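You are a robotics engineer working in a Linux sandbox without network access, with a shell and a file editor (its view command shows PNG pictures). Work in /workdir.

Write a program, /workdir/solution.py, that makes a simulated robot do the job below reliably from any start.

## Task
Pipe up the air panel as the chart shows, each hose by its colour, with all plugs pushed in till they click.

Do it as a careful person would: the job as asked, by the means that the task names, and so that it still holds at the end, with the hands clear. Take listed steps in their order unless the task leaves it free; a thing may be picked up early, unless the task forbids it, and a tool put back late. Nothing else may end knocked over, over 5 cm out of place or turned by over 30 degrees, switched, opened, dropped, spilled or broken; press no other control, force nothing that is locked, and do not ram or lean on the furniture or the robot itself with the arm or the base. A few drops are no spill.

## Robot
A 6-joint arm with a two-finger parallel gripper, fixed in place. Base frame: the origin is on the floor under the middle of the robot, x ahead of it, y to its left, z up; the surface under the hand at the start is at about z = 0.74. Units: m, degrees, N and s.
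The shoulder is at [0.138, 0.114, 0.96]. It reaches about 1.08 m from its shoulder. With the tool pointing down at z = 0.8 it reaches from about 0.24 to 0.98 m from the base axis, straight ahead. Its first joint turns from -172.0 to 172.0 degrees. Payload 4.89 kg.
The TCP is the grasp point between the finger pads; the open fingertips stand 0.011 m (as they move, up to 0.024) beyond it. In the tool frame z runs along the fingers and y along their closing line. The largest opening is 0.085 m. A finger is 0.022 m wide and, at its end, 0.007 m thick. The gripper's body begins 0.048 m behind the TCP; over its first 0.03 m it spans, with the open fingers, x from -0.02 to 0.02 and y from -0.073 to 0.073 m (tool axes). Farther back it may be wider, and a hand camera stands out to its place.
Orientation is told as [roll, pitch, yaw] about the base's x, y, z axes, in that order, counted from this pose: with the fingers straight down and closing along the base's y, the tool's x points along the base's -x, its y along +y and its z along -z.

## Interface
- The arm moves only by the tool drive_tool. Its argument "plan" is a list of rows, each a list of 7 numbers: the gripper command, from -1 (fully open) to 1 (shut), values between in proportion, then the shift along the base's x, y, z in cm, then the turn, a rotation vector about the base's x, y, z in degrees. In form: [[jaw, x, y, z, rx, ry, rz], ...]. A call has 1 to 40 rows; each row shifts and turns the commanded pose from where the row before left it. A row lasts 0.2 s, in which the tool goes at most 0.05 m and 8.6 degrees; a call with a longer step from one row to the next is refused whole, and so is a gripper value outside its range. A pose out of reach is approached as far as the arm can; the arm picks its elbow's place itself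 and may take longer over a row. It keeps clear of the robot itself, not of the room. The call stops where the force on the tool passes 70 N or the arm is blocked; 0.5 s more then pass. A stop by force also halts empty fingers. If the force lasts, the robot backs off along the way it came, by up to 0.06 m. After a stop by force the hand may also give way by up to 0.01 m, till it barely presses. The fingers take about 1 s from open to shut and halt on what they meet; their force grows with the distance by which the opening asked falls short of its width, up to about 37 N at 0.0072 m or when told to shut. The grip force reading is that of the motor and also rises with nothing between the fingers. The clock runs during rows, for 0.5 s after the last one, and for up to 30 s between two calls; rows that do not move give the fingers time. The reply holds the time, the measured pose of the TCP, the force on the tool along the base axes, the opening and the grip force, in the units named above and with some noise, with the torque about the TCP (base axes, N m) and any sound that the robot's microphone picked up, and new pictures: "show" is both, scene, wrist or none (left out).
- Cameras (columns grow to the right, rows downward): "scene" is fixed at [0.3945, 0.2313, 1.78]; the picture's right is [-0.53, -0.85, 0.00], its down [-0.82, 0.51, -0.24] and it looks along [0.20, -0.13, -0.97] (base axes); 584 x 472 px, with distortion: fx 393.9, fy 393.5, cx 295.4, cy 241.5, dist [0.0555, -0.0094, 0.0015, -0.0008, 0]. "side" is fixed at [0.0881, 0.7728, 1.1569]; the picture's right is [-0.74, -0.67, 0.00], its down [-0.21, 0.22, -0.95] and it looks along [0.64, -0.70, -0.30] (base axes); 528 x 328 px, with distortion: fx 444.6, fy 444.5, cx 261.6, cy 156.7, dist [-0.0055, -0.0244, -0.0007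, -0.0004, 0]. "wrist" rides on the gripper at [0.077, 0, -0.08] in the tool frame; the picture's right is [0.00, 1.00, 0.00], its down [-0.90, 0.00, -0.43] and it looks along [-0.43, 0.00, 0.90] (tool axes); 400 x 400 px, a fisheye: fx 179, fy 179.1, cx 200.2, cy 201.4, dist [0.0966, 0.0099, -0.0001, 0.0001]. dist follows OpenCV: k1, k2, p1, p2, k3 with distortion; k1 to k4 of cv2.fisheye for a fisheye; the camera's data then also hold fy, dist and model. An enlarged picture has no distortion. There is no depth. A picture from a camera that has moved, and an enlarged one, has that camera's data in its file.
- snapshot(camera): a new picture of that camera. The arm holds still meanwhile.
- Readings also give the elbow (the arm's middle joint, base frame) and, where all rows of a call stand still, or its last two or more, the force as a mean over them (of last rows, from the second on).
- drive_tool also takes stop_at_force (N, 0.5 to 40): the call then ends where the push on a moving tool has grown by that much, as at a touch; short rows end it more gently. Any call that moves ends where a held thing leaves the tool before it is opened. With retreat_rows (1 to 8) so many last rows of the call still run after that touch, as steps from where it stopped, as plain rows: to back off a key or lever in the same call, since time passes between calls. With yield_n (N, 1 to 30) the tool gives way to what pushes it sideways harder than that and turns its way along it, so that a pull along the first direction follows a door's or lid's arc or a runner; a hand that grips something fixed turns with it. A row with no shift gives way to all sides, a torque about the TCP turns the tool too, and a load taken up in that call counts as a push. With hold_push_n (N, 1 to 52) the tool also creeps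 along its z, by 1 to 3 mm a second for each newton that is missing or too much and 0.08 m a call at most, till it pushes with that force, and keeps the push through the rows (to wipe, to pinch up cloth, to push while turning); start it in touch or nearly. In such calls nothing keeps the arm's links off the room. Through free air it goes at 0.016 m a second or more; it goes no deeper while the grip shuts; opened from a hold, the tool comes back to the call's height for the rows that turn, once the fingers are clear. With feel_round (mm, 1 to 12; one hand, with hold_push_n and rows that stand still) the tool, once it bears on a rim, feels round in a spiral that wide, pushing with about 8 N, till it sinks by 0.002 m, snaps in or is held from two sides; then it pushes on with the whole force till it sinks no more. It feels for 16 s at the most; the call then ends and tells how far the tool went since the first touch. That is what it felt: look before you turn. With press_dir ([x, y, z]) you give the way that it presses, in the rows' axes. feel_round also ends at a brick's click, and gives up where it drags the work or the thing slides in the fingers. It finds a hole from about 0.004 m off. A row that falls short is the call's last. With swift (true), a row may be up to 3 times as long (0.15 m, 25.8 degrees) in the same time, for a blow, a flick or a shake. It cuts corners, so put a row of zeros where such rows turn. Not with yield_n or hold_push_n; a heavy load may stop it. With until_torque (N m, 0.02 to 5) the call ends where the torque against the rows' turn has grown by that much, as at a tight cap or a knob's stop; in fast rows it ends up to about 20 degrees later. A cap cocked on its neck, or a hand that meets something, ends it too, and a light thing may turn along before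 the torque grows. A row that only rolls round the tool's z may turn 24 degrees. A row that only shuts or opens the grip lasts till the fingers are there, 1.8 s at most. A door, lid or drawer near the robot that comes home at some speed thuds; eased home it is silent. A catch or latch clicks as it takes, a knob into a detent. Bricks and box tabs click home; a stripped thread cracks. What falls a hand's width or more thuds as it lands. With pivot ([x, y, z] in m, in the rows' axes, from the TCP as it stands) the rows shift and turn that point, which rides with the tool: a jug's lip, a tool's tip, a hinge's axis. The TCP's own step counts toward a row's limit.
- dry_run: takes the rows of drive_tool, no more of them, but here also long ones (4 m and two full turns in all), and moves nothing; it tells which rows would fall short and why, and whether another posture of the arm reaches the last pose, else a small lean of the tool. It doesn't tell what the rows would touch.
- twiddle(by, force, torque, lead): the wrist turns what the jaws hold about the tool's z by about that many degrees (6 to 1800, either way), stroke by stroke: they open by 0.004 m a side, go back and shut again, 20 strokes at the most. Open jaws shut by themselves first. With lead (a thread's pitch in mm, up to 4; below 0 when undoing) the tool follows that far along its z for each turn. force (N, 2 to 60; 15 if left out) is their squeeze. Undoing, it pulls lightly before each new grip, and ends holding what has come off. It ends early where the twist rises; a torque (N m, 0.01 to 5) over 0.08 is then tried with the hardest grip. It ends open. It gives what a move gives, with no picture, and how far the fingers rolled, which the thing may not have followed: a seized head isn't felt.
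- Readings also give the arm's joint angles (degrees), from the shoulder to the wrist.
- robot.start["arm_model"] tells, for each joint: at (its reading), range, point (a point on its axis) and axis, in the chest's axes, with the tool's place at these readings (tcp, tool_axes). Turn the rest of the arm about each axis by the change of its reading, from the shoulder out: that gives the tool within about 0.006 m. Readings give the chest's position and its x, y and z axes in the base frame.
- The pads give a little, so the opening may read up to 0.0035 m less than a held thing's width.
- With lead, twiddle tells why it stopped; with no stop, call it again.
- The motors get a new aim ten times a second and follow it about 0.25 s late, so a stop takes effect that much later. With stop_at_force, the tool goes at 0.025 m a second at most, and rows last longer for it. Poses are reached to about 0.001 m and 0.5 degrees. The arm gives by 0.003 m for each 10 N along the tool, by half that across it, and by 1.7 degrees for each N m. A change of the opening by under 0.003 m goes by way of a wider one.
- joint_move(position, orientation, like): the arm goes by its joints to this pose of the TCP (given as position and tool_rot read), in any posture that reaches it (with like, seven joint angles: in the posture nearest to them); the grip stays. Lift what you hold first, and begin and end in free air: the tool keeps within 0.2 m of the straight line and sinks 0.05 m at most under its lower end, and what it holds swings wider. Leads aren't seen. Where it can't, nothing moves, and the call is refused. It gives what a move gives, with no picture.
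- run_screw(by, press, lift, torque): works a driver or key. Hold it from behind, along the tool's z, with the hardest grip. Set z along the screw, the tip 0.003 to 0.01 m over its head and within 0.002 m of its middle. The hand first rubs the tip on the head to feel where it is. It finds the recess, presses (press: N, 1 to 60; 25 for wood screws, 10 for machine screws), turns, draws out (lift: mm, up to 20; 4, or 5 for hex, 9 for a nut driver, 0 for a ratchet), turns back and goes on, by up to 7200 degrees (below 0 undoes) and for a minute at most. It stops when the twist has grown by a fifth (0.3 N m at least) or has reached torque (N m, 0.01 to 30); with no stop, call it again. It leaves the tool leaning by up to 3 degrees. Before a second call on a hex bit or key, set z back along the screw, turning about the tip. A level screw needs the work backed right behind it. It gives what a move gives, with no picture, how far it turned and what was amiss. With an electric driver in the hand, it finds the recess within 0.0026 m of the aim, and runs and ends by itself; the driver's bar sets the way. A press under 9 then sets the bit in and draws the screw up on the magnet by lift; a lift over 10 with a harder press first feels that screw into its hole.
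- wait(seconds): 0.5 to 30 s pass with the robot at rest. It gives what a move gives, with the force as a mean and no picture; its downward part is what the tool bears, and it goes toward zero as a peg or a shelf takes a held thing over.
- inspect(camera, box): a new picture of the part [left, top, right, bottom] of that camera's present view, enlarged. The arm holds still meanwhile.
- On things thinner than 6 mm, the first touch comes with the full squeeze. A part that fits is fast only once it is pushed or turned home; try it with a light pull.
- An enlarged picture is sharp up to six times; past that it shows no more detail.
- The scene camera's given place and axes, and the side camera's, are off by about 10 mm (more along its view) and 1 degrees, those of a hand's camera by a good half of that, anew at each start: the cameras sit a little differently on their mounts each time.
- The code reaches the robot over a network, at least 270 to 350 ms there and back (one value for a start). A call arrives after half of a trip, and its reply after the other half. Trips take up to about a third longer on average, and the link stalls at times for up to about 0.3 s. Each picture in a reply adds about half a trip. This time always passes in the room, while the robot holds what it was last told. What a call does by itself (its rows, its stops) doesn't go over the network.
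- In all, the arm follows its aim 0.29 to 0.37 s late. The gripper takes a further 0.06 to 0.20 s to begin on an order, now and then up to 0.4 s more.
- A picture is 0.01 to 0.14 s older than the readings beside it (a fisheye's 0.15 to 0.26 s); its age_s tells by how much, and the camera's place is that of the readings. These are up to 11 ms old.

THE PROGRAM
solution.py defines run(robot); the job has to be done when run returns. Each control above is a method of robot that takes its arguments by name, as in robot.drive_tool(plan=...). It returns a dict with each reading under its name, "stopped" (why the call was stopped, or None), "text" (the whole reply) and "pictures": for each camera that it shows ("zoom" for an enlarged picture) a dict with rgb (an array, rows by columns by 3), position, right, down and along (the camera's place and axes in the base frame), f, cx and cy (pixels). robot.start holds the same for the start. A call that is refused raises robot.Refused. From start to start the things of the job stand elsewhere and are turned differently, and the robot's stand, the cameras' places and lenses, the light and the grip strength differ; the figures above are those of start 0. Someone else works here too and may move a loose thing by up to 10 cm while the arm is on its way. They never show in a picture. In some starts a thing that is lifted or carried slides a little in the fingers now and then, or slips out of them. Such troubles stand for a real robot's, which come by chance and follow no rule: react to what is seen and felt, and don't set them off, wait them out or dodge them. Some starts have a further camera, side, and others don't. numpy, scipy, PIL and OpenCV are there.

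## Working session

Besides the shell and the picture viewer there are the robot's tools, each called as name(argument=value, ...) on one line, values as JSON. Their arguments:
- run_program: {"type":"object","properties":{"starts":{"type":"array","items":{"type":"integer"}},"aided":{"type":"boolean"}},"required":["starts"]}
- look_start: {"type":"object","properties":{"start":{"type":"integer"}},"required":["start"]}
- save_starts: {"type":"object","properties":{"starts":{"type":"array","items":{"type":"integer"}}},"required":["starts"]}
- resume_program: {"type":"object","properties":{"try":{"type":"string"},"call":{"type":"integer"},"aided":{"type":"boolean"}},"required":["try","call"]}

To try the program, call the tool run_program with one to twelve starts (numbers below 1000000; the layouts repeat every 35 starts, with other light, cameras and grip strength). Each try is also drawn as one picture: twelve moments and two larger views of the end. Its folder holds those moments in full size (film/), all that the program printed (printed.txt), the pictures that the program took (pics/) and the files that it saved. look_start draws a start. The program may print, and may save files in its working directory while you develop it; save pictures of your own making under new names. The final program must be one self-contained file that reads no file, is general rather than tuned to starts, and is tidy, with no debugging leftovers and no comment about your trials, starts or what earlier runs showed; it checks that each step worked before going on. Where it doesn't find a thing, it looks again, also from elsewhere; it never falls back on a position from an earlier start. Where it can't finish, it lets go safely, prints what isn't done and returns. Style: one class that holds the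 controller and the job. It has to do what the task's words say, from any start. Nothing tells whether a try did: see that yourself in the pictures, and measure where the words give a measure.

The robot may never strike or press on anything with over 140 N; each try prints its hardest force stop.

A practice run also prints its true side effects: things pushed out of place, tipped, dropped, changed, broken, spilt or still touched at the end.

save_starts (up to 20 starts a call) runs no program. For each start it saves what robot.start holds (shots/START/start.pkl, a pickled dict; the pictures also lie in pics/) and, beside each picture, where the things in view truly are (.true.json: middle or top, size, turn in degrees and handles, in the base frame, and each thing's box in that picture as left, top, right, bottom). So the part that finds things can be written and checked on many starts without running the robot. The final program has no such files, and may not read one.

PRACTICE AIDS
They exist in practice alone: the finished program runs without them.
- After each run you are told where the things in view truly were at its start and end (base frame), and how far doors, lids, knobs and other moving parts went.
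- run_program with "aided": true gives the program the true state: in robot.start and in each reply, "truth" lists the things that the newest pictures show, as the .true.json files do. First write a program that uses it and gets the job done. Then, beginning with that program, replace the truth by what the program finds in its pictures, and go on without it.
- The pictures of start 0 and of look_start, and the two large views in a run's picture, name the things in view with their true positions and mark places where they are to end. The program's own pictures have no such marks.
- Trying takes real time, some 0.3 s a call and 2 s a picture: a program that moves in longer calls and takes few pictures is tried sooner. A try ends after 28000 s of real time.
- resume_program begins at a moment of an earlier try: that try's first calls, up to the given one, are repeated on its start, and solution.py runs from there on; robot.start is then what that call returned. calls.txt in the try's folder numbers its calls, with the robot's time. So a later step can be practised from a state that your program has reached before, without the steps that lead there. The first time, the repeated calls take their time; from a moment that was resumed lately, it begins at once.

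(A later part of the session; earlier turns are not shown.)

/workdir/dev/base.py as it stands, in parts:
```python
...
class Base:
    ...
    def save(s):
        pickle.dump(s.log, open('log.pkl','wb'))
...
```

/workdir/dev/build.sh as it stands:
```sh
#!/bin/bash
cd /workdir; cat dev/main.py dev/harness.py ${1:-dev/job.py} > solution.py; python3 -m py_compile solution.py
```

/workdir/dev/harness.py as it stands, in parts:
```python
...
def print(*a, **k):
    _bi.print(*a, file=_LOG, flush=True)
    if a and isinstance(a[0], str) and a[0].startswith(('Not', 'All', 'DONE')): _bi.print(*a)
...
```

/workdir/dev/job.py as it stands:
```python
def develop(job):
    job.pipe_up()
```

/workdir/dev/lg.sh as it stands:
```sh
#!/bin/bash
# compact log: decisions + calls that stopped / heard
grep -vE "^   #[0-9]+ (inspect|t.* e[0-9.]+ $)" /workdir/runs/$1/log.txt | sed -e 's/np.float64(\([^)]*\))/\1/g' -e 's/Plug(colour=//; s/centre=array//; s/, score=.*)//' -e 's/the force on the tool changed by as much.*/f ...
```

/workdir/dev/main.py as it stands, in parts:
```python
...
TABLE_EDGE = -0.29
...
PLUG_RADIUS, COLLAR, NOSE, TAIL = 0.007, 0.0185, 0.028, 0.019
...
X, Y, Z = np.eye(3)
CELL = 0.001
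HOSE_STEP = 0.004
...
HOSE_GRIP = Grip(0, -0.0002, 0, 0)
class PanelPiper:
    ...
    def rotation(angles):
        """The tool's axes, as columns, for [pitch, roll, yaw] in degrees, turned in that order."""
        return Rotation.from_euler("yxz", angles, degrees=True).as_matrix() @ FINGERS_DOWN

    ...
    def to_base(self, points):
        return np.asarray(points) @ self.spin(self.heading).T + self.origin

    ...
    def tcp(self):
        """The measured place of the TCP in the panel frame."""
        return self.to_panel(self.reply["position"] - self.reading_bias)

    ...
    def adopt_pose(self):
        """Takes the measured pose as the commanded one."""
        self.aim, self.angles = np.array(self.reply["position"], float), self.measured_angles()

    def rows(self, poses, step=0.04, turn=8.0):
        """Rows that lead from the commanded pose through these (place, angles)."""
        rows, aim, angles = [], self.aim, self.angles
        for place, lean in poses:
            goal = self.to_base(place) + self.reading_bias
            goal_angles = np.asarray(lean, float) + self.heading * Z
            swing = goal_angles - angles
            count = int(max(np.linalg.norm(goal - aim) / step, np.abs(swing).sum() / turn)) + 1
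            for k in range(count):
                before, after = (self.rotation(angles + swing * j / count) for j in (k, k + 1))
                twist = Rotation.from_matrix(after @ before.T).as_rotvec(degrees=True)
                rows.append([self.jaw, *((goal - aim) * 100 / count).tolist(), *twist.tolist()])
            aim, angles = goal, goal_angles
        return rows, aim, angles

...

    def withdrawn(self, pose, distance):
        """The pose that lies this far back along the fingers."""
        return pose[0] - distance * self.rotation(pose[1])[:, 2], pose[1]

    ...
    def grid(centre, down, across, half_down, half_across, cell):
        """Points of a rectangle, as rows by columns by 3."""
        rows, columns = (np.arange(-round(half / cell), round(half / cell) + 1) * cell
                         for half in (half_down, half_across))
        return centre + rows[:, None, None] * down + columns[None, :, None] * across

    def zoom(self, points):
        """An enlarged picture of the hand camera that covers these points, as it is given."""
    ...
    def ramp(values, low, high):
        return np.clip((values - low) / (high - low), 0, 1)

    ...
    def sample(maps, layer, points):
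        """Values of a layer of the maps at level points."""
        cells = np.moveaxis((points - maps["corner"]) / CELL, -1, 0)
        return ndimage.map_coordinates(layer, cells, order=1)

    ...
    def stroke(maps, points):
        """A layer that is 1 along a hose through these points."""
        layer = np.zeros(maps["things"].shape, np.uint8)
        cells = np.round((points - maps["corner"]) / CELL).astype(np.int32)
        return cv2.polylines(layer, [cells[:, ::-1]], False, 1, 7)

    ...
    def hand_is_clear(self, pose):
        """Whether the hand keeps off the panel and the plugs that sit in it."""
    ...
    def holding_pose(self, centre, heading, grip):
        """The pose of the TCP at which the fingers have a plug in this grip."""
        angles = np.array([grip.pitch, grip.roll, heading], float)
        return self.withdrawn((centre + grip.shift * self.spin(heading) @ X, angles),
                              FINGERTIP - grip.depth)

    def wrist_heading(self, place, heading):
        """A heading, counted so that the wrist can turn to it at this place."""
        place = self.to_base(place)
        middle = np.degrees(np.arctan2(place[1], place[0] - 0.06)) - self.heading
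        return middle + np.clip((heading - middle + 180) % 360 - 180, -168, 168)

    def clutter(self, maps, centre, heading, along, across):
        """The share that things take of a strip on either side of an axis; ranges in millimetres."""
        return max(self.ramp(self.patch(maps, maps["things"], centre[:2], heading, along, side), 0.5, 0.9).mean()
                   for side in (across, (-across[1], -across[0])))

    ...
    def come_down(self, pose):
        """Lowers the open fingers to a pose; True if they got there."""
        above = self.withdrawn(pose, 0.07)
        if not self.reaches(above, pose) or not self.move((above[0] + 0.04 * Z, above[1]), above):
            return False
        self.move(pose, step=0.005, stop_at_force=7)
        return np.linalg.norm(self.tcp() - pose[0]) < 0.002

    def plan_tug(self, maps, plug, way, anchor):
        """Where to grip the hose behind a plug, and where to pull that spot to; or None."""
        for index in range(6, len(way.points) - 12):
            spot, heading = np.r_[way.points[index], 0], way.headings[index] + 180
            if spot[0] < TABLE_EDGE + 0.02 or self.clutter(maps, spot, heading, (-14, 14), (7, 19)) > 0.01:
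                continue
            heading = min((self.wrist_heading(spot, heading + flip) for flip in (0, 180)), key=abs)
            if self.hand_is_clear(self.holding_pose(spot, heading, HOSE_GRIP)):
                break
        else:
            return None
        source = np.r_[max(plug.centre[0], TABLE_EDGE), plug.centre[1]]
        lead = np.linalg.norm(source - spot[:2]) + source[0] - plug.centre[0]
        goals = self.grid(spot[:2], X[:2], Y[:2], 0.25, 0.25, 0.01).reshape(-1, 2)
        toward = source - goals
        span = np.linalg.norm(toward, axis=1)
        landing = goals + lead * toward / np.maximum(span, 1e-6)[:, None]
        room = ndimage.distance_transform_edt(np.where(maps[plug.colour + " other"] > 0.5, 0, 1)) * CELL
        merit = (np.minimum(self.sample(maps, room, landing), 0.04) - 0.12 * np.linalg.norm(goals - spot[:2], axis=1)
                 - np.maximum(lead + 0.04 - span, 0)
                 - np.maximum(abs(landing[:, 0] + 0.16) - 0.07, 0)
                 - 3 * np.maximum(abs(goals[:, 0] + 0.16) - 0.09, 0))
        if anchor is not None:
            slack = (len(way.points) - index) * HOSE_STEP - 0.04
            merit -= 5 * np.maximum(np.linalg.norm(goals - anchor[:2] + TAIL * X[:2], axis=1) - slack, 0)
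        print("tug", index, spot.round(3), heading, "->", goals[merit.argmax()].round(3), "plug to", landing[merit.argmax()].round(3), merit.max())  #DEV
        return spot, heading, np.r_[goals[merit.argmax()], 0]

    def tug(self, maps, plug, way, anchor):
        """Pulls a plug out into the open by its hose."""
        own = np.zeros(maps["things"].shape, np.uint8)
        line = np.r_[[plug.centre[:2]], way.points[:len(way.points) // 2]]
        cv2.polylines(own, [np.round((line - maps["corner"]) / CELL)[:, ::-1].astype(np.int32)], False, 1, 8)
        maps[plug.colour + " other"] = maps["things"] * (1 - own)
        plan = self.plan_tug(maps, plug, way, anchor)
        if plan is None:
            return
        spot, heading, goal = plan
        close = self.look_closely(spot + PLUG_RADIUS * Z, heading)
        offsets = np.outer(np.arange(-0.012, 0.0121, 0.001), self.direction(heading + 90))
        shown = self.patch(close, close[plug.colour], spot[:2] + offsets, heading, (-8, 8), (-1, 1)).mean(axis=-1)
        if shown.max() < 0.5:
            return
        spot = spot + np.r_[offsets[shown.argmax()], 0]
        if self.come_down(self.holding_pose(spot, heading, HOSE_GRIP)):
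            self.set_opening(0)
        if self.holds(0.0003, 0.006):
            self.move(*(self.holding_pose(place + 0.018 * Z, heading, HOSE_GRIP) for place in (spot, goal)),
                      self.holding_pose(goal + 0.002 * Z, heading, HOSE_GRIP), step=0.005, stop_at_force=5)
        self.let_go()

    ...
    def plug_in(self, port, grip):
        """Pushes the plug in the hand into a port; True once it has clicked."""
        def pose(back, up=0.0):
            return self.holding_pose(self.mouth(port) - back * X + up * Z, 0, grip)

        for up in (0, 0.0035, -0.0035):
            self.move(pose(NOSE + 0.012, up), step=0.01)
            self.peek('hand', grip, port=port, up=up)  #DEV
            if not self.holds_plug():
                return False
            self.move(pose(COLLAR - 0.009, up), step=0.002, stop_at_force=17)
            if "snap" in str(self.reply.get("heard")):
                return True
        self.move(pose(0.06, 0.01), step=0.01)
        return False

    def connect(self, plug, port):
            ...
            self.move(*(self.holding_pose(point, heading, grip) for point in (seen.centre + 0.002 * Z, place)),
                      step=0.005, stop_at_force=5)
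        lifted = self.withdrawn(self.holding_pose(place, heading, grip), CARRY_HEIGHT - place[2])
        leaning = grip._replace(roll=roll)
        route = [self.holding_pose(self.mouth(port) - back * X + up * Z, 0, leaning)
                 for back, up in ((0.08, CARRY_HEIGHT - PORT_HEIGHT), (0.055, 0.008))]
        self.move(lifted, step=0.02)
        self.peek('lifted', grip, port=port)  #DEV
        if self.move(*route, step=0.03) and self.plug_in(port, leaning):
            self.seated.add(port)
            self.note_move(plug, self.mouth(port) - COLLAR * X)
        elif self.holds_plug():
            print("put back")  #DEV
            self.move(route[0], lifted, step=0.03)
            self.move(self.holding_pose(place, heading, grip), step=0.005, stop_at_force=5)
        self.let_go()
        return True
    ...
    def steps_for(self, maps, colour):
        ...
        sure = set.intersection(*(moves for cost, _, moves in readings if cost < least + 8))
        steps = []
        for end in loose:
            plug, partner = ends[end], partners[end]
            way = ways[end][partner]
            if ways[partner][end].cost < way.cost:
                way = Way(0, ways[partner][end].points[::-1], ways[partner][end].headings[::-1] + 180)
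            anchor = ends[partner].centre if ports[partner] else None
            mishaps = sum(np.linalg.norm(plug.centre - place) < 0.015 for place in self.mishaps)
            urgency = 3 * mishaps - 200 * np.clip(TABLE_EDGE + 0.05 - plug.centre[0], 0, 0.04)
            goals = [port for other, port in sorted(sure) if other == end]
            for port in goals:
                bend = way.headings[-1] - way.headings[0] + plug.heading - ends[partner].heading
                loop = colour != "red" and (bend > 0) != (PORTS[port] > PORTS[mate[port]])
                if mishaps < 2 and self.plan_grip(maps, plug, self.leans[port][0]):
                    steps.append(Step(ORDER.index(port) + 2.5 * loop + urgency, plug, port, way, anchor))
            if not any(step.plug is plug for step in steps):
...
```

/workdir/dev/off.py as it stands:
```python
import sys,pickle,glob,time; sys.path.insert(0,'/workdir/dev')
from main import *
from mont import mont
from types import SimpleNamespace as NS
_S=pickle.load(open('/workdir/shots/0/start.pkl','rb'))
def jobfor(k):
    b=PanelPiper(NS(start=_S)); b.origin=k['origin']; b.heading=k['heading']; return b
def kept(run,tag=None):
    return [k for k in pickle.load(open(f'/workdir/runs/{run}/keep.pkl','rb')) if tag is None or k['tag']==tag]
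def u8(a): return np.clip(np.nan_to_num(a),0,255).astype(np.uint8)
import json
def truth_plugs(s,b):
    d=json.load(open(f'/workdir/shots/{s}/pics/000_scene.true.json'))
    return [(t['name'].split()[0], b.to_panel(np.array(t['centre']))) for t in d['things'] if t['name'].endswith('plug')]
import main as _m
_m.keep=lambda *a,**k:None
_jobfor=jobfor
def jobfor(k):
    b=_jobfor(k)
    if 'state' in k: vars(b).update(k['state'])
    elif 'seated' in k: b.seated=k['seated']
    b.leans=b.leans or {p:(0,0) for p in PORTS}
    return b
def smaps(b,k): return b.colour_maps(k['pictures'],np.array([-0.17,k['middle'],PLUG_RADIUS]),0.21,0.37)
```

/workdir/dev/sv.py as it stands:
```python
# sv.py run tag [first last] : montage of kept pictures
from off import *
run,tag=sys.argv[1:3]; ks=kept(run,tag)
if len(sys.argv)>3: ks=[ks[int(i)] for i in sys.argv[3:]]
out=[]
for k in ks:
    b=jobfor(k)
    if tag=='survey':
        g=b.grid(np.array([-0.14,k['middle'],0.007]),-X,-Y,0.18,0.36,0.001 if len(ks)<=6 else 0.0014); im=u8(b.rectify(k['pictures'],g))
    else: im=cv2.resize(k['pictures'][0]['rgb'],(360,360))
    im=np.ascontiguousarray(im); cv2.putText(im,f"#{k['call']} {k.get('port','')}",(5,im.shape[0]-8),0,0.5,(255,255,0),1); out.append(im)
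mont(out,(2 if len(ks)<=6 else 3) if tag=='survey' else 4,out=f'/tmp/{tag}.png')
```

```bash
cd /workdir/dev; cut -c1-220 ../runs/013_start13/log.txt
```

```text
   #13 t52.7 n3 p[0.6748, 0.3943, 1.0408] r[0.1, 0.3, -0.1] F[-0.8, 0.7, 0.3] o0.0244 d[0.9, -0.7, 0.2] e62.6 
   #14 inspect 
   #15 inspect 
black [([-0.074, 0.05], -88, 0.94), ([-0.243, 0.049], -62, 0.92), ([-0.192, 0.072], -64, 0.92), ([-0.017, 0.052], -84, 0.92)]
ways [(np.float64(41.7), (3, 2, 1, 0)), (np.float64(70.0), (1, 0, 3, 2)), (np.float64(70.0), (2, 3, 0, 1))]
tug 6 [-0.079  0.092  0.   ] -83.99999999999997 -> [-0.119  0.132] plug to [-0.098  0.095] 0.03312143965770997
   #17 t62.6 n13 p[0.7159, 0.2908, 0.9029] r[-0.1, 0.2, -84.0] F[-0.1, 0.3, -0.6] o0.0244 d[-0.3, 0.6, 2.3] e78.5 
   #18 inspect 
   #20 t66.0 n7 p[0.7099, 0.365, 0.8356] r[0.3, 0.0, -84.0] F[0.3, -0.8, -0.5] o0.0244 d[0.7, -1.9, 0.4] e76.3 
   #21 t70.4 n17 p[0.7091, 0.3666, 0.7648] r[0.3, 0.0, -84.0] F[0.1, -0.1, 0.5] o0.0244 d[-0.1, -0.3, -0.4] e78.3 
   #22 t72.0 n1 p[0.7091, 0.3667, 0.7649] r[0.3, 0.0, -84.0] F[-0.2, 0.2, -0.6] o0.0038 d[-0.1, -0.2, -0.3] e78.3 
   #23 t77.4 n22 p[0.6703, 0.4064, 0.7667] r[0.3, 0.0, -84.0] F[0.3, 0.5, 0.1] o0.0038 d[2.1, -0.5, -0.5] e81.1 
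   #24 t79.0 n1 p[0.6703, 0.4064, 0.7668] r[0.3, 0.0, -84.0] F[0.0, -0.7, 0.3] o0.0245 d[0.0, 0.0, 0.1] e81.1 
   #25 t80.8 n4 p[0.6711, 0.405, 0.8338] r[0.3, 0.0, -84.0] F[-0.8, 0.5, 0.0] o0.0245 d[1.2, -1.4, -2.9] e79.1 
   #27 t84.7 n13 p[0.6725, 0.3975, 1.042] r[-0.2, -0.3, -0.3] F[0.2, -0.1, -0.6] o0.0245 d[-1.4, 2.5, 1.4] e63.0 
   #28 inspect 
   #29 inspect 
```

```bash
cd /workdir/dev; python3 sv.py 013_start13 survey; grep -h "^   #.*\['" ../runs/01[01]*/log.txt | sed -e "s/.*\['/['/" -e 's/[0-9.]\+/N/g' | sort | uniq -c | sort -rn | cut -c1-260; grep -h "dry_run" ../runs/01[01]*/log.txt | sed -e 's/[0-9.]\+/N/g' | sort | uniq -c | sort -rn | head -5
```

```text
     64 ['heard: snap', "stopped in row N: the force on the tool changed by as much as was asked; the commanded pose now lies on the row's line, as far along as the tool got"]
      3 ['heard: snap']
      1 ['stopped in row N: the held thing left the tool; the commanded pose is now the measured one']
      1 ['heard: thud']
      1 ['heard: pop']
     10    #N dry_run would fall short: row N (row N: joint N at its end (N is at the shoulder); short by N m and N degrees; n
      3    #N dry_run would fall short: row N, N (row N: joint N at its end (N is at the shoulder); short by N m and N degrees
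      2    #N dry_run would fall short: row N (row N: joint N at its end (N is at the shoulder); short by N m and N degrees; an
      1    #N dry_run would fall short: row N, N (row N: joint N at its end (N is at the shoulder); short by N m and N degrees;
```

View /tmp/survey.png

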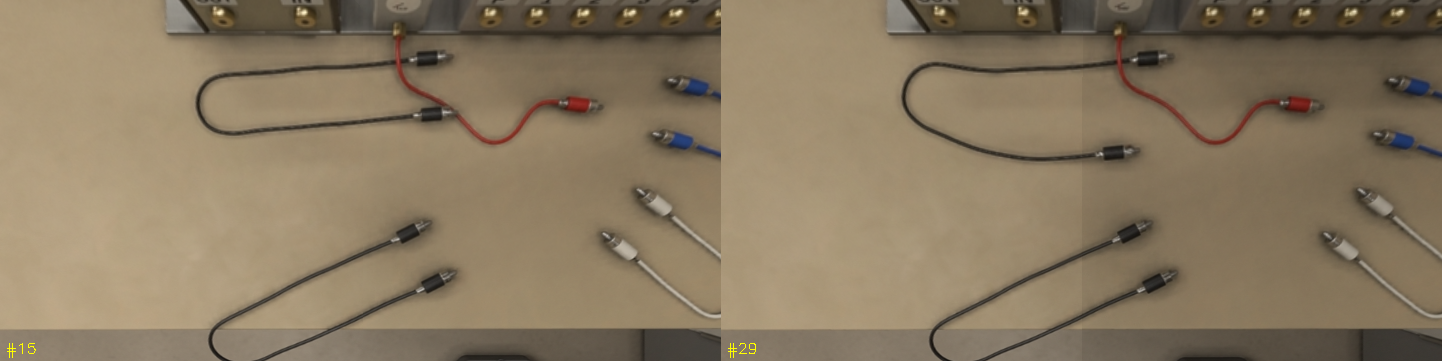

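```bash
cd /workdir/dev; python3 - <<'E'
s=open('main.py').read()
old=s[s.index('    def rows(self, poses'):s.index('    def withdrawn(')]
new='''    def path(self, poses, step):
        """The commanded (place, angles) in the base frame, from now through these poses."""
        path = [(self.aim, self.angles)]
        for place, lean in poses:
            start, goal = path[-1], (self.to_base(place) + self.reading_bias, np.add(lean, self.heading * Z))
            count = int(max(np.linalg.norm(goal[0] - start[0]) / step, np.abs(goal[1] - start[1]).sum() / 8)) + 1
            path += zip(*(np.linspace(a, b, count + 1)[1:] for a, b in zip(start, goal)))
        return path

    def rows(self, path):
        return [[self.jaw, *(100 * (after[0] - before[0])).tolist(),
                 *Rotation.from_matrix(self.rotation(after[1]) @ self.rotation(before[1]).T)
                 .as_rotvec(degrees=True).tolist()] for before, after in zip(path, path[1:])]

    def reaches(self, *poses):
        path = self.path(poses, 0.1)
        return "short" not in self.robot.dry_run(plan=self.rows(path[:-1:len(path) // 8 + 1] + path[-1:]))["text"]

    def move(self, *poses, step=0.04, **options):
        """Goes through the poses and comes to rest; False if the arm stopped or fell short."""
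        path = self.path(poses, step)
        path += path[-1:] * 2
        for first in range(0, len(path) - 1, 40):
            part = path[first:first + 41]
            self.reply = self.robot.drive_tool(plan=self.rows(part), **options)
            self.aim, self.angles = part[-1]
            if "on the row's line" in self.reply["text"]:
                places, angles = (ndimage.zoom(np.array(values), (20, 1), order=1) for values in zip(*part))
                nearest = np.linalg.norm(places - self.reply["position"], axis=1).argmin()
                self.aim, self.angles = places[nearest], angles[nearest]
                return False
            if self.reply["stopped"] or np.linalg.norm(self.reply["position"] - self.aim) > 0.006:
                self.adopt_pose()
                return False
        return True

'''
s=s.replace(old,new)
s=s.replace('''        return np.linalg.norm(self.tcp() - pose[0]) < 0.002
''','''        return self.tcp()[2] < pose[0][2] + 0.002
''')
old=s[s.index('    def plan_tug('):s.index('        plan = self.plan_tug(maps')]
new='''    def plan_tug(self, maps, plug, way, anchor):
        """Where to grip the hose behind a plug, and where to pull that spot to; or None."""
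        for index in range(6, len(way.points) - 12):
            spot, heading = np.r_[way.points[index], 0], way.headings[index] + 180
            if (spot[0] < TABLE_EDGE + 0.02 or self.mishaps_at(spot)
                    or self.clutter(maps, spot, heading, (-14, 14), (5, 19)) > 0.02):
                continue
            heading = min((self.wrist_heading(spot, heading + flip) for flip in (0, 180)), key=abs)
            if self.hand_is_clear(self.holding_pose(spot, heading, HOSE_GRIP)):
                break
        else:
            return None
        # A short end of hose carries the plug along stiffly, a long one tows it.
        source = np.r_[max(plug.centre[0], TABLE_EDGE), plug.centre[1]]
        lead = np.linalg.norm(source - spot[:2]) + source[0] - plug.centre[0]
        goals = self.grid(spot[:2], X[:2], Y[:2], 0.2, 0.2, 0.01).reshape(-1, 2)
        span = np.linalg.norm(source - goals, axis=1)
        towed = goals + lead * (source - goals) / np.maximum(span, 1e-6)[:, None]
        limp = self.ramp(lead, 0.05, 0.2)
        landing = limp * towed + (1 - limp) * (goals + plug.centre[:2] - spot[:2])
        own = self.stroke(maps, np.r_[[plug.centre[:2]], way.points[:index + 6]])
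        room = ndimage.distance_transform_edt(maps["things"] * (1 - own) < 0.5) * CELL
        merit = (np.minimum(self.sample(maps, room, landing), 0.04)
                 - 0.12 * np.linalg.norm(goals - spot[:2], axis=1)
                 - np.maximum(lead + 0.04 - span, 0)
                 - np.maximum(abs(landing[:, 0] + 0.15) - 0.08, 0)
                 - 3 * np.maximum(abs(goals[:, 0] + 0.16) - 0.09, 0))
        if anchor is not None:
            slack = (len(way.points) - index) * HOSE_STEP - 0.04
            merit -= 5 * np.maximum(np.linalg.norm(goals - anchor[:2] + TAIL * X[:2], axis=1) - slack, 0)
        print("tug", index, spot.round(3), heading, "->", goals[merit.argmax()].round(3), "plug to", landing[merit.argmax()].round(3), merit.max())  #DEV
        return spot, heading, np.r_[goals[merit.argmax()], 0]

    def mishaps_at(self, place):
        """How often something was tried in vain at this place."""
        return sum(np.linalg.norm(place[:2] - other[:2]) < 0.015 for other in self.mishaps)

    def tug(self, maps, plug, way, anchor):
        """Pulls a plug out into the open by its hose."""
'''
s=s.replace(old,new)
s=s.replace('''        spot, heading, goal = plan
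''','''        spot, heading, goal = plan
        self.mishaps.append(spot)
''')
s=s.replace("mishaps = sum(np.linalg.norm(plug.centre - place) < 0.015 for place in self.mishaps)","mishaps = self.mishaps_at(plug.centre)")
s=s.replace('''            self.move(pose(NOSE + 0.012, up), step=0.01)
''','''            ready = pose(NOSE + 0.012, up)
            self.move(ready, step=0.01)
''')
s=s.replace('''            self.move(pose(COLLAR - 0.009, up), step=0.002, stop_at_force=17)
''','''            trim = (ready[0] - self.tcp()) * [0, 1, 1]
            self.move(*((pose(back, up)[0] + trim, ready[1]) for back in (NOSE + 0.008, COLLAR - 0.009)),
                      step=0.002, stop_at_force=17)
''')
s=s.replace("if self.move(*route, step=0.03) and self.plug_in","if self.move(*route, step=0.03) and self.plug_in")
open('main.py','w').write(s)
E
./build.sh; sed -i 's/ e\[0-9.\]+ \$)/ e[0-9.]+ $)/' lg.sh
```

```text
(no output)
```

run_program(starts=[25,29,13], aided=true)

```text
start 25: the program ran to its end; ended at 682 s after 366 calls; force stops 0; side effects: none; picture: runs/014_start25/film.png
truly, at the start (base frame, m): black air hose middle [0.626, 0.589, 0.742]; black hose plug middle [0.564, 0.466, 0.747], turned -4.0 degrees; black hose plug middle [0.618, 0.451, 0.747], turned -2.0 degrees; black air hose middle [0.639, 0.49, 0.743]; black hose plug middle [0.637, 0.351, 0.747], turned 18.0 degrees; black hose plug middle [0.691, 0.366, 0.747], turned 27.0 degrees; blue air hose middle [0.615, -0.165, 0.742]; blue hose plug middle [0.629, -0.027, 0.747], turned 176.0 degrees; blue hose plug middle [0.683, -0.044, 0.747], turned 172.0 degrees; white air hose middle [0.678, 0.199, 0.743]; white hose plug middle [0.673, 0.286, 0.747], turned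 -57.0 degrees; white hose plug middle [0.727, 0.271, 0.747], turned -32.0 degrees; blue air hose middle [0.723, -0.01, 0.742]; blue hose plug middle [0.643, 0.103, 0.747], turned -143.0 degrees; blue hose plug middle [0.695, 0.125, 0.747], turned -147.0 degrees; red air hose middle [0.735, 0.321, 0.749]
truly, at the end (base frame, m): black air hose middle [0.652, 0.397, 0.757]; black hose plug middle [0.774, 0.283, 0.781], turned -54.0 degrees; black hose plug middle [0.774, 0.495, 0.78], turned 82.0 degrees; black air hose middle [0.668, 0.407, 0.762]; black hose plug middle [0.774, 0.241, 0.78], turned -91.0 degrees; black hose plug middle [0.774, 0.57, 0.78], turned -90.0 degrees; blue air hose middle [0.644, 0.04, 0.757]; blue hose plug middle [0.774, 0.115, 0.78], turned -105.0 degrees; blue hose plug middle [0.774, -0.04, 0.78], turned -34.0 degrees; white air hose middle [0.678, 0.199, 0.743]; white hose plug middle [0.675, 0.286, 0.747], turned -40.0 degrees; white hose plug middle [0.727, 0.271, 0.747], turned -35.0 degrees; blue air hose middle [0.675, 0.028, 0.759]; blue hose plug middle [0.774, 0.199, 0.78], turned 98.0 degrees; blue hose plug middle [0.774, -0.145, 0.78], turned 99.0 degrees; red air hose middle [0.735, 0.321, 0.749]
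Not done: P, VAC, 4.

start 29: the program ran to its end; ended at 571 s after 294 calls; force stops 0; side effects: none; picture: runs/014_start29/film.png
truly, at the start (base frame, m): black air hose middle [0.674, 0.471, 0.744]; black hose plug middle [0.602, 0.352, 0.747], turned 157.0 degrees; black hose plug middle [0.653, 0.335, 0.747], turned 162.0 degrees; black air hose middle [0.733, 0.459, 0.742]; black hose plug middle [0.712, 0.322, 0.747], turned -1.0 degrees; black hose plug middle [0.766, 0.325, 0.747], turned 166.0 degrees; blue air hose middle [0.623, -0.139, 0.742]; blue hose plug middle [0.583, -0.007, 0.747], turned -164.0 degrees; blue hose plug middle [0.639, -0.002, 0.747], turned -165.0 degrees; white air hose middle [0.679, 0.095, 0.743]; white hose plug middle [0.65, 0.177, 0.747], turned -54.0 degrees; white hose plug middle [0.706, 0.178, 0.747], turned -120.0 degrees; blue air hose middle [0.767, -0.085, 0.742]; blue hose plug middle [0.718, 0.045, 0.747], turned -155.0 degrees; blue hose plug middle [0.774, 0.054, 0.747], turned -160.0 degrees; red air hose middle [0.769, 0.306, 0.746]
truly, at the end (base frame, m): black air hose middle [0.72, 0.356, 0.759]; black hose plug middle [0.824, 0.191, 0.78], turned 111.0 degrees; black hose plug middle [0.824, 0.52, 0.78], turned -90.0 degrees; black air hose middle [0.699, 0.338, 0.757]; black hose plug middle [0.824, 0.233, 0.78], turned -109.0 degrees; black hose plug middle [0.824, 0.445, 0.78], turned -92.0 degrees; blue air hose middle [0.749, -0.024, 0.771]; blue hose plug middle [0.824, -0.195, 0.78], turned 98.0 degrees; blue hose plug middle [0.824, 0.149, 0.78], turned 91.0 degrees; white air hose middle [0.746, 0.046, 0.767]; white hose plug middle [0.824, 0.107, 0.78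], turned 90.0 degrees; white hose plug middle [0.824, -0.015, 0.78], turned 97.0 degrees; blue air hose middle [0.694, -0.014, 0.756]; blue hose plug middle [0.824, 0.065, 0.78], turned 147.0 degrees; blue hose plug middle [0.824, -0.09, 0.78], turned 97.0 degrees; red air hose middle [0.782, 0.295, 0.754]
All hoses are plugged in.

start 13: the program ran to its end; ended at 546 s after 284 calls; force stops 0; side effects: none; picture: runs/014_start13/film.png
truly, at the start (base frame, m): black air hose middle [0.513, 0.453, 0.74]; black hose plug middle [0.545, 0.318, 0.747], turned -153.0 degrees; black hose plug middle [0.595, 0.343, 0.747], turned -154.0 degrees; black air hose middle [0.73, 0.457, 0.742]; black hose plug middle [0.713, 0.319, 0.747], turned 163.0 degrees; black hose plug middle [0.769, 0.323, 0.747], turned 12.0 degrees; blue air hose middle [0.603, -0.162, 0.742]; blue hose plug middle [0.534, -0.042, 0.747], turned -151.0 degrees; blue hose plug middle [0.588, -0.024, 0.747], turned -152.0 degrees; white air hose middle [0.552, 0.052, 0.743]; white hose plug middle [0.58, 0.134, 0.747], turned -91.0 degrees; white hose plug middle [0.625, 0.1, 0.747], turned -156.0 degrees; blue air hose middle [0.678, -0.058, 0.742]; blue hose plug middle [0.688, 0.08, 0.747], turned 175.0 degrees; blue hose plug middle [0.742, 0.065, 0.747], turned 174.0 degrees; red air hose middle [0.722, 0.287, 0.746]
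truly, at the end (base frame, m): black air hose middle [0.67, 0.356, 0.761]; black hose plug middle [0.774, 0.191, 0.78], turned -91.0 degrees; black hose plug middle [0.774, 0.52, 0.78], turned -90.0 degrees; black air hose middle [0.649, 0.339, 0.756]; black hose plug middle [0.774, 0.233, 0.78], turned -90.0 degrees; black hose plug middle [0.774, 0.445, 0.78], turned 90.0 degrees; blue air hose middle [0.643, -0.019, 0.762]; blue hose plug middle [0.774, 0.065, 0.78], turned 90.0 degrees; blue hose plug middle [0.774, -0.09, 0.78], turned 89.0 degrees; white air hose middle [0.696, 0.045, 0.769]; white hose plug middle [0.774, 0.107, 0.78], turned 93.0 degrees; white hose plug middle [0.774, -0.015, 0.78], turned 85.0 degrees; blue air hose middle [0.674, -0.021, 0.761]; blue hose plug middle [0.774, 0.149, 0.78], turned -111.0 degrees; blue hose plug middle [0.774, -0.195, 0.78], turned -90.0 degrees; red air hose middle [0.722, 0.305, 0.757]
All hoses are plugged in.
```

```bash
cd /workdir/dev; ./lg.sh 014_start25 150 | grep -v "heard: snap\|^grip\|^hover\|^ways" | awk '!s[$0]++' | head -90; python3 sv.py 014_start25 survey 0 4 5 8 13 -1
```

```text
calib [2, 6, 3, 0, 4, 4, 4, 4] 0.39 [-3.   0.7 -2.2 -5.4  0.1  2.3] [0.7871 0.3244 0.7403] 0.06
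   #26 dry_run would fall short: row 6 (row 6: joint 3 at its end (1 is at the shoulder); short by 0.007 m and 1.0 degrees; n
black [([-0.167, 0.131], -102, 0.96), ([-0.221, 0.146], -104, 0.96), ([-0.151, 0.031], -76, 0.94), ([-0.097, 0.046], -78, 0.91)]
red [('AIR', 0, 1.0), ([-0.059, -0.133], -90, 0.98)]
--> 'black', ([-0.097,  0.046,  0.007]), heading=-78.0 STOP OUT
black [('STOP OUT', 0, 1.0), ([-0.161, 0.034], -64, 0.92), ([-0.132, 0.125], -72, 0.89), ([-0.229, 0.138], -64, 0.78)]
red [('AIR', 0, 1.0), ([-0.059, -0.134], -90, 0.98)]
--> 'black', ([-0.132,  0.125,  0.007]), heading=-72.0 STOP IN
black [('STOP OUT', 0, 1.0), ('STOP IN', 0, 1.0), ([-0.162, 0.034], -70, 0.93), ([-0.242, 0.116], -72, 0.9)]
red [('AIR', 0, 1.0), ([-0.058, -0.134], -88, 0.98)]
--> 'red', ([-0.058, -0.134,  0.007]), heading=-88.0 P
black [('STOP OUT', 0, 1.0), ('STOP IN', 0, 1.0), ([-0.161, 0.035], -70, 0.93), ([-0.242, 0.116], -70, 0.9)]
red [('AIR', 0, 1.0), ([-0.058, -0.134], -90, 0.99)]
--> 'black', ([-0.242,  0.116,  0.007]), heading=-70.0 1
black [('STOP OUT', 0, 1.0), ('STOP IN', 0, 1.0), ('1', 0, 1.0), ([-0.125, -0.01], -14, 0.94)]
red [('AIR', 0, 1.0), ([-0.059, -0.134], -90, 0.99)]
--> 'black', ([-0.125, -0.01 ,  0.007]), heading=-14.0 None
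tug 6 [-0.171  0.001  0.   ] -13.9999 -> [-0.211 -0.029] plug to [-0.165 -0.04 ] 0.0336
black [('STOP OUT', 0, 1.0), ('STOP IN', 0, 1.0), ('1', 0, 1.0), ([-0.146, -0.088], -50, 0.92)]
--> 'black', ([-0.146, -0.088,  0.007]), heading=-50.0 2
retreat
--> 'red', ([-0.059, -0.134,  0.007]), heading=-90.0 None
blue [([-0.142, -0.226], 114, 1.0), ([-0.159, -0.358], 76, 1.0), ([-0.09, -0.204], 114, 1.0), ([-0.105, -0.374], 74, 1.0)]
white [([-0.113, -0.042], 76, 0.72), ([-0.065, -0.067], 438, 0.0)]
--> 'blue', ([-0.105, -0.374,  0.007]), heading=74.0 LIFT DOWN
blue [([-0.09, -0.204], 114, 1.0), ([-0.159, -0.358], 76, 1.0), ([-0.105, -0.375], 70, 1.0), ([-0.142, -0.226], 116, 1.0)]
white [([-0.112, -0.041], 70, 0.81), ([-0.065, -0.069], 434, 0.0)]
--> 'blue', ([-0.09 , -0.204,  0.007]), heading=114.0 None
tug 6 [-0.074 -0.244  0.   ] -70.0000 -> [-0.174 -0.234] plug to [-0.19  -0.194] 0.0279
   #194 t329.9 n31 p[0.6137, 0.0877, 0.7707] r[0.0, 0.1, -69.8] F[-0.4, -0.5, 0.1] o0.0033 d[-100.0, 6.7, 6.1] e113.7 ["stopped in row 30: force
blue [([-0.154, -0.211], 90, 1.0), ([-0.193, -0.194], 116, 1.0), ([-0.159, -0.358], 76, 1.0), ([-0.14, -0.366], 84, 0.99)]
white [([-0.112, -0.04], 70, 0.78), ([-0.063, -0.067], 432, 0.0)]
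--> 'blue', ([-0.193, -0.194,  0.007]), heading=116.0 LIFT DOWN
blue [('LIFT DOWN', 0, 1.0), ([-0.126, -0.351], 76, 1.0), ([-0.159, -0.358], 74, 0.99), ([-0.143, -0.377], 76, 0.81)]
white [([-0.113, -0.043], 76, 0.68), ([-0.065, -0.071], 433, 0.0)]
--> 'white', ([-0.113, -0.043,  0.007]), heading=76.0 VAC
blue [('LIFT DOWN', 0, 1.0), ([-0.159, -0.357], 76, 1.0), ([-0.127, -0.352], 76, 0.99), ([-0.14, -0.378], -118, 0.75)]
white [([-0.113, -0.042], 74, 0.72), ([-0.067, -0.07], 438, 0.0)]
--> 'blue', ([-0.159, -0.357,  0.007]), heading=76.0 None
tug 6 [-0.174 -0.401  0.   ] 69.9999 -> [-0.224 -0.421] plug to [-0.209 -0.377] 0.0335
blue [('LIFT DOWN', 0, 1.0), ([-0.127, -0.352], 76, 1.0), ([-0.208, -0.38], 70, 1.0), ([-0.149, -0.375], 74, 1.0)]
white [([-0.112, -0.04], 72, 0.81), ([-0.065, -0.066], 436, 0.0)]
--> 'blue', ([-0.149, -0.375,  0.007]), heading=74.0 None
tug 50 [-0.216 -0.586  0.   ] 47.0000 -> [-0.246 -0.626] plug to [-0.166 -0.42 ] 0.0115
   #249 t448.7 n20 p[0.5405, -0.3017, 0.7667] r[0.0, 0.1, 47.4] F[0.2, 0.7, 0.6] o0.0036 d[-31.3, -39.4, 2.1] e112.5 ['the forearm leant on something,
   #250 t450.1 n1 p[0.5406, -0.3021, 0.7668] r[-0.1, 0.2, 47.5] F[-0.5, 0.3, 0.1] o0.0242 d[-0.5, -0.4, 0.2] e112.6 ['the forearm leant on something, 
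   #251 t451.3 n4 p[0.5397, -0.3014, 0.7812] r[0.0, 0.2, 47.4] F[-0.1, -0.2, 0.0] o0.0242 d[-1.4, 0.3, 14.6] e112.5 ['the forearm leant on something, 
   #253 t455.1 n13 p[0.6736, 0.0128, 1.0388] r[-0.1, -0.1, 0.0] F[-0.7, 0.6, 0.3] o0.0242 d[133.9, 314.2, 257.6] e87.0 ['the forearm leant on somethin
blue [('LIFT DOWN', 0, 1.0), ([-0.127, -0.352], 76, 1.0), ([-0.225, -0.423], 64, 1.0), ([-0.163, -0.419], 64, 1.0)]
white [([-0.113, -0.042], 74, 0.77), ([-0.063, -0.067], 433, 0.0)]
--> 'blue', ([-0.163, -0.419,  0.007]), heading=64.0 None
tug 43 [-0.228 -0.599  0.   ] 72.9999 -> [-0.078 -0.769] plug to [-0.117 -0.583] 0.0127
   #257 t466.4 n12 p[0.5818, -0.201, 0.9003] r[-0.1, 0.0, 73.1] F[1.1, 0.5, 0.1] o0.0242 d[-92.0, -215.6, -139.7] e108.5 ['hardest press of base, trun
   #260 t469.4 n7 p[0.5596, -0.2746, 0.8339] r[-0.1, 0.0, 73.1] F[0.5, -0.8, 0.1] o0.0242 d[-21.7, -74.1, -66.1] e110.2 ['hardest press of base, trunk
   #261 t473.6 n17 p[0.5597, -0.2743, 0.7639] r[-0.1, 0.0, 73.1] F[0.4, -1.1, 2.2] o0.0242 d[0.8, -0.1, -70.7] e112.2 ['hardest press of base, trunk o
   #262 t475.3 n1 p[0.5596, -0.2743, 0.7641] r[-0.1, 0.0, 73.1] F[-1.0, 0.8, 3.5] o0.0035 d[0.7, -0.1, -0.5] e112.2 ['hardest press of base, trunk or 
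   #263 t479.1 n40 p[0.589, -0.305, 0.7826] r[-0.2, 0.4, 73.0] F[0.4, 3.4, 1.0] o0.0035 d[30.1, -30.8, 18.0] e104.9 ['the forearm leant on something, 
   #264 t480.5 n1 p[0.5886, -0.3054, 0.7823] r[-0.1, 0.7, 73.0] F[0.3, 6.0, -1.1] o0.0243 d[1.1, 1.1, -0.3] e104.9 ['hardest press of base, trunk or a
   #265 t481.9 n4 p[0.5871, -0.3023, 0.8216] r[0.0, -0.1, 73.2] F[-0.4, 0.4, -0.4] o0.0243 d[-0.4, 4.2, 39.0] e104.0 ['the forearm leant on something,
   #267 t485.4 n12 p[0.6769, 0.0143, 1.0416] r[0.0, 0.1, 0.2] F[0.6, 0.5, -0.8] o0.0243 d[89.8, 316.6, 220.0] e86.0 ['the forearm leant on something, 
blue [('LIFT DOWN', 0, 1.0), ([-0.127, -0.352], 76, 1.0), ([-0.222, -0.429], 80, 1.0), ([-0.167, -0.443], 88, 0.79)]
white [([-0.113, -0.041], 70, 0.73), ([-0.066, -0.067], 439, 0.0)]
--> 'blue', ([-0.167, -0.443,  0.007]), heading=88.0 None
tug 19 [-0.177 -0.538  0.   ] 80.0 -> [-0.097 -0.628] plug to [-0.1   -0.535] 0.0255
   #271 t497.0 n13 p[0.6229, -0.1387, 0.8993] r[-0.2, -0.1, 80.2] F[-0.6, 0.4, 0.2] o0.0243 d[-50.9, -153.3, -140.7] e105.1 ['hardest press of base, t
   #274 t500.0 n7 p[0.6086, -0.2148, 0.8344] r[-0.2, -0.1, 80.2] F[-0.2, -1.1, 0.0] o0.0243 d[-15.2, -77.5, -65.6] e106.9 ['hardest press of base, tru
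   #275 t504.2 n17 p[0.6091, -0.2138, 0.7659] r[-0.1, -0.1, 80.2] F[0.1, -0.6, 1.3] o0.0243 d[-1.4, -0.7, -68.7] e108.9 ['hardest press of base, trunk
   #276 t505.9 n1 p[0.6092, -0.2139, 0.7651] r[-0.1, -0.1, 80.2] F[0.0, 0.2, -0.4] o0.0027 d[-1.3, -0.8, -0.8] e108.9 ['hardest press of base, trunk o
   #277 t513.4 n35 p[0.6857, -0.2831, 0.7827] r[-0.1, 0.0, 80.2] F[0.4, 0.8, -0.1] o0.0027 d[75.2, -70.0, 16.8] e90.3 ['the forearm leant on something
   #278 t514.8 n1 p[0.6857, -0.2831, 0.7828] r[-0.1, -0.1, 80.2] F[0.3, 0.2, 0.6] o0.0238 d[0.0, 0.0, 0.1] e90.3 ['hardest press of base, trunk or arm
   #279 t516.5 n4 p[0.6864, -0.2809, 0.8514] r[-0.1, -0.1, 80.2] F[0.7, 0.0, -0.6] o0.0238 d[0.7, 2.2, 68.7] e88.0 ['hardest press of base, trunk or a
   #281 t520.2 n13 p[0.671, 0.016, 1.0439] r[-0.2, 0.0, 0.0] F[-0.2, -1.0, -0.7] o0.0238 d[-14.6, 299.1, 191.2] e86.9 ['hardest press of base, trunk o
blue [('LIFT DOWN', 0, 1.0), ([-0.127, -0.354], 76, 1.0), ([-0.221, -0.436], 90, 1.0), ([-0.132, -0.509], 92, 0.96)]
white [([-0.113, -0.042], 78, 0.68), ([-0.067, -0.067], 442, 0.0)]
--> 'blue', ([-0.132, -0.509,  0.007]), heading=92.0 LIFT UP
   #285 t531.9 n14 p[0.6523, -0.1058, 0.8999] r[-0.1, -0.1, 92.0] F[-0.6, 0.0, 1.3] o0.0238 d[-21.5, -120.4, -140.1] e101.2 ['hardest press of base, t
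   #288 t536.3 n14 p[0.6732, 0.0145, 1.0398] r[0.0, 0.3, -0.1] F[0.1, 0.0, 0.1] o0.0238 d[20.9, 122.0, 139.8] e86.7 ['hardest press of base, trunk or 
blue [('LIFT DOWN', 0, 1.0), ([-0.127, -0.354], 76, 1.0), ([-0.22, -0.437], 90, 1.0), ([-0.132, -0.509], 92, 0.97)]
white [([-0.112, -0.041], 76, 0.72), ([-0.066, -0.069], 439, 0.0)]
--> 'blue', ([-0.22 , -0.437,  0.007]), heading=90.0 5
   #292 t547.0 n14 p[0.5689, -0.0356, 0.8996] r[0.0, -0.3, 90.1] F[-0.4, 0.1, -0.1] o0.0238 d[-104.9, -50.2, -140.4] e116.3 ['hardest press of base, t
   #295 t549.9 n6 p[0.5656, -0.1129, 0.8356] r[0.0, -0.3, 90.1] F[0.1, 1.2, 0.1] o0.0238 d[-1.3, -77.4, -64.4] e118.7 ['hardest press of base, trunk o
   #296 t554.2 n17 p[0.5653, -0.1124, 0.7652] r[0.0, -0.3, 90.1] F[-1.0, 0.2, 0.4] o0.0238 d[-0.7, 1.1, -70.2] e121.0 ['hardest press of base, trunk o
   #297 t555.6 n1 p[0.5654, -0.1125, 0.7653] r[0.0, -0.3, 90.1] F[0.9, -1.4, -0.1] o0.014 d[-0.6, 1.0, -0.1] e121.0 ['hardest press of base, trunk or 
   #299 t558.1 n6 p[0.566, -0.113, 0.8263] r[0.0, -0.3, 90.1] F[-0.1, -0.2, 0.3] o0.014 d[0.0, 0.5, 60.9] e119.0 ['hardest press of base, trunk or arm
   #301 t562.6 n16 p[0.731, 0.1139, 0.8046] r[0.0, 0.0, 0.3] F[-0.8, -0.5, 0.1] o0.014 d[165.0, 227.4, -21.8] e90.8 ['hardest press of base, trunk or 
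   #302 t564.3 n4 p[0.7456, 0.1137, 0.798] r[0.0, 0.0, 0.3] F[-0.3, 0.3, 0.4] o0.014 d[15.9, -0.9, -8.4] e88.1 ['hardest press of base, trunk or arm s
   #305 t570.1 n1 p[0.7672, 0.1154, 0.7968] r[0.2, -0.1, 0.2] F[0.0, 0.6, -0.2] o0.0246 d[0.8, -0.2, -2.1] e83.8 ['hardest press of base, trunk or arm
   #306 t571.8 n4 p[0.7676, 0.1155, 0.8677] r[0.2, -0.1, 0.2] F[1.1, 0.0, 0.3] o0.0246 d[1.2, -0.1, 68.8] e80.9 ['hardest press of base, trunk or arm 
   #308 t574.5 n8 p[0.6769, 0.0136, 1.0375] r[-0.1, 0.0, 0.2] F[0.5, 0.8, -0.3] o0.0246 d[-89.5, -102.0, 168.6] e86.6 ['hardest press of base, trunk o
```

View /tmp/survey.png

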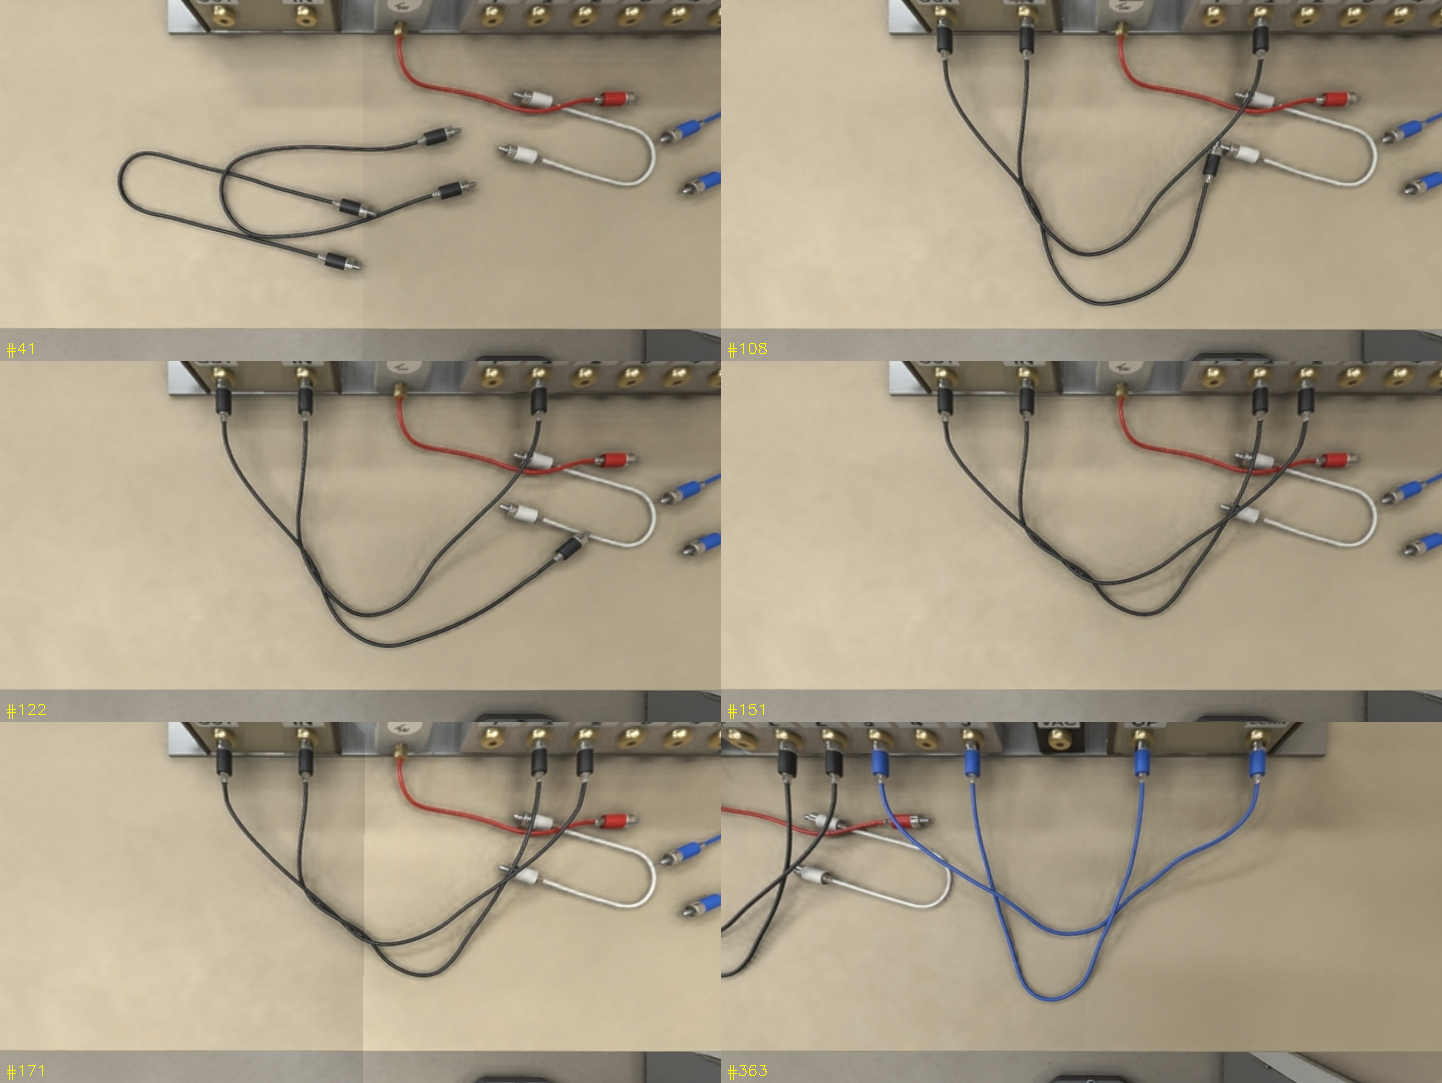

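```bash
cd /workdir/dev; grep -o "\['the forearm.*\|\['hardest.*" ../runs/014_start25/log.txt | sed -n '1,2p;$p'; grep -A4 "^--> Plug(colour='red'" ../runs/014_start25/log.txt | head -6 | cut -c1-200;  grep -A6 "^--> Plug(colour='red'" ../runs/014_start25/log.txt | grep "^grip\|^hover\|^tug"; python3 -c "
from PIL import Image
a=Image.open('/workdir/shots/25/pics/000_scene.png'); import os
fs=sorted(os.listdir('/workdir/runs/014_start25/film')); print(fs)
b=Image.open('/workdir/runs/014_start25/film/'+fs[8]); print(b.size)
o=Image.new('RGB',(a.width+b.width,max(a.height,b.height))); o.paste(a,(0,0)); o.paste(b,(a.width,0)); o.save('/tmp/a.png')"
```

```text
['the forearm leant on something, up to 57 N', 'hardest press of base, trunk or arm so far: 49 N']
['the forearm leant on something, up to 34 N', 'hardest press of base, trunk or arm so far: 49 N']
['hardest press of base, trunk or arm so far: 49 N', 'stops so far: 3']
--> Plug(colour='red', centre=array([-0.058, -0.134,  0.007]), heading=-88.0, score=0.9808568954467773) P
   #83 t135.2 n14 p[0.7319, 0.1113, 0.8959] r[-0.3, 1.2, -88.1] F[0.3, 0.3, -0.3] o0.0242 d[58.5, -333.3, -144.1] e86.4 
   #84 inspect 
hover [-0.002  0.002  0.   ] -2.0 1.0
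grip None
--
hover [-0.002  0.002  0.   ] -2.0 1.0
grip None
['00_0s.png', '01_29s.png', '02_53s.png', '03_92s.png', '04_117s.png', '05_148s.png', '06_189s.png', '07_243s.png', '08_311s.png', '09_442s.png', '10_548s.png', '11_682s.png']
(640, 400)
```

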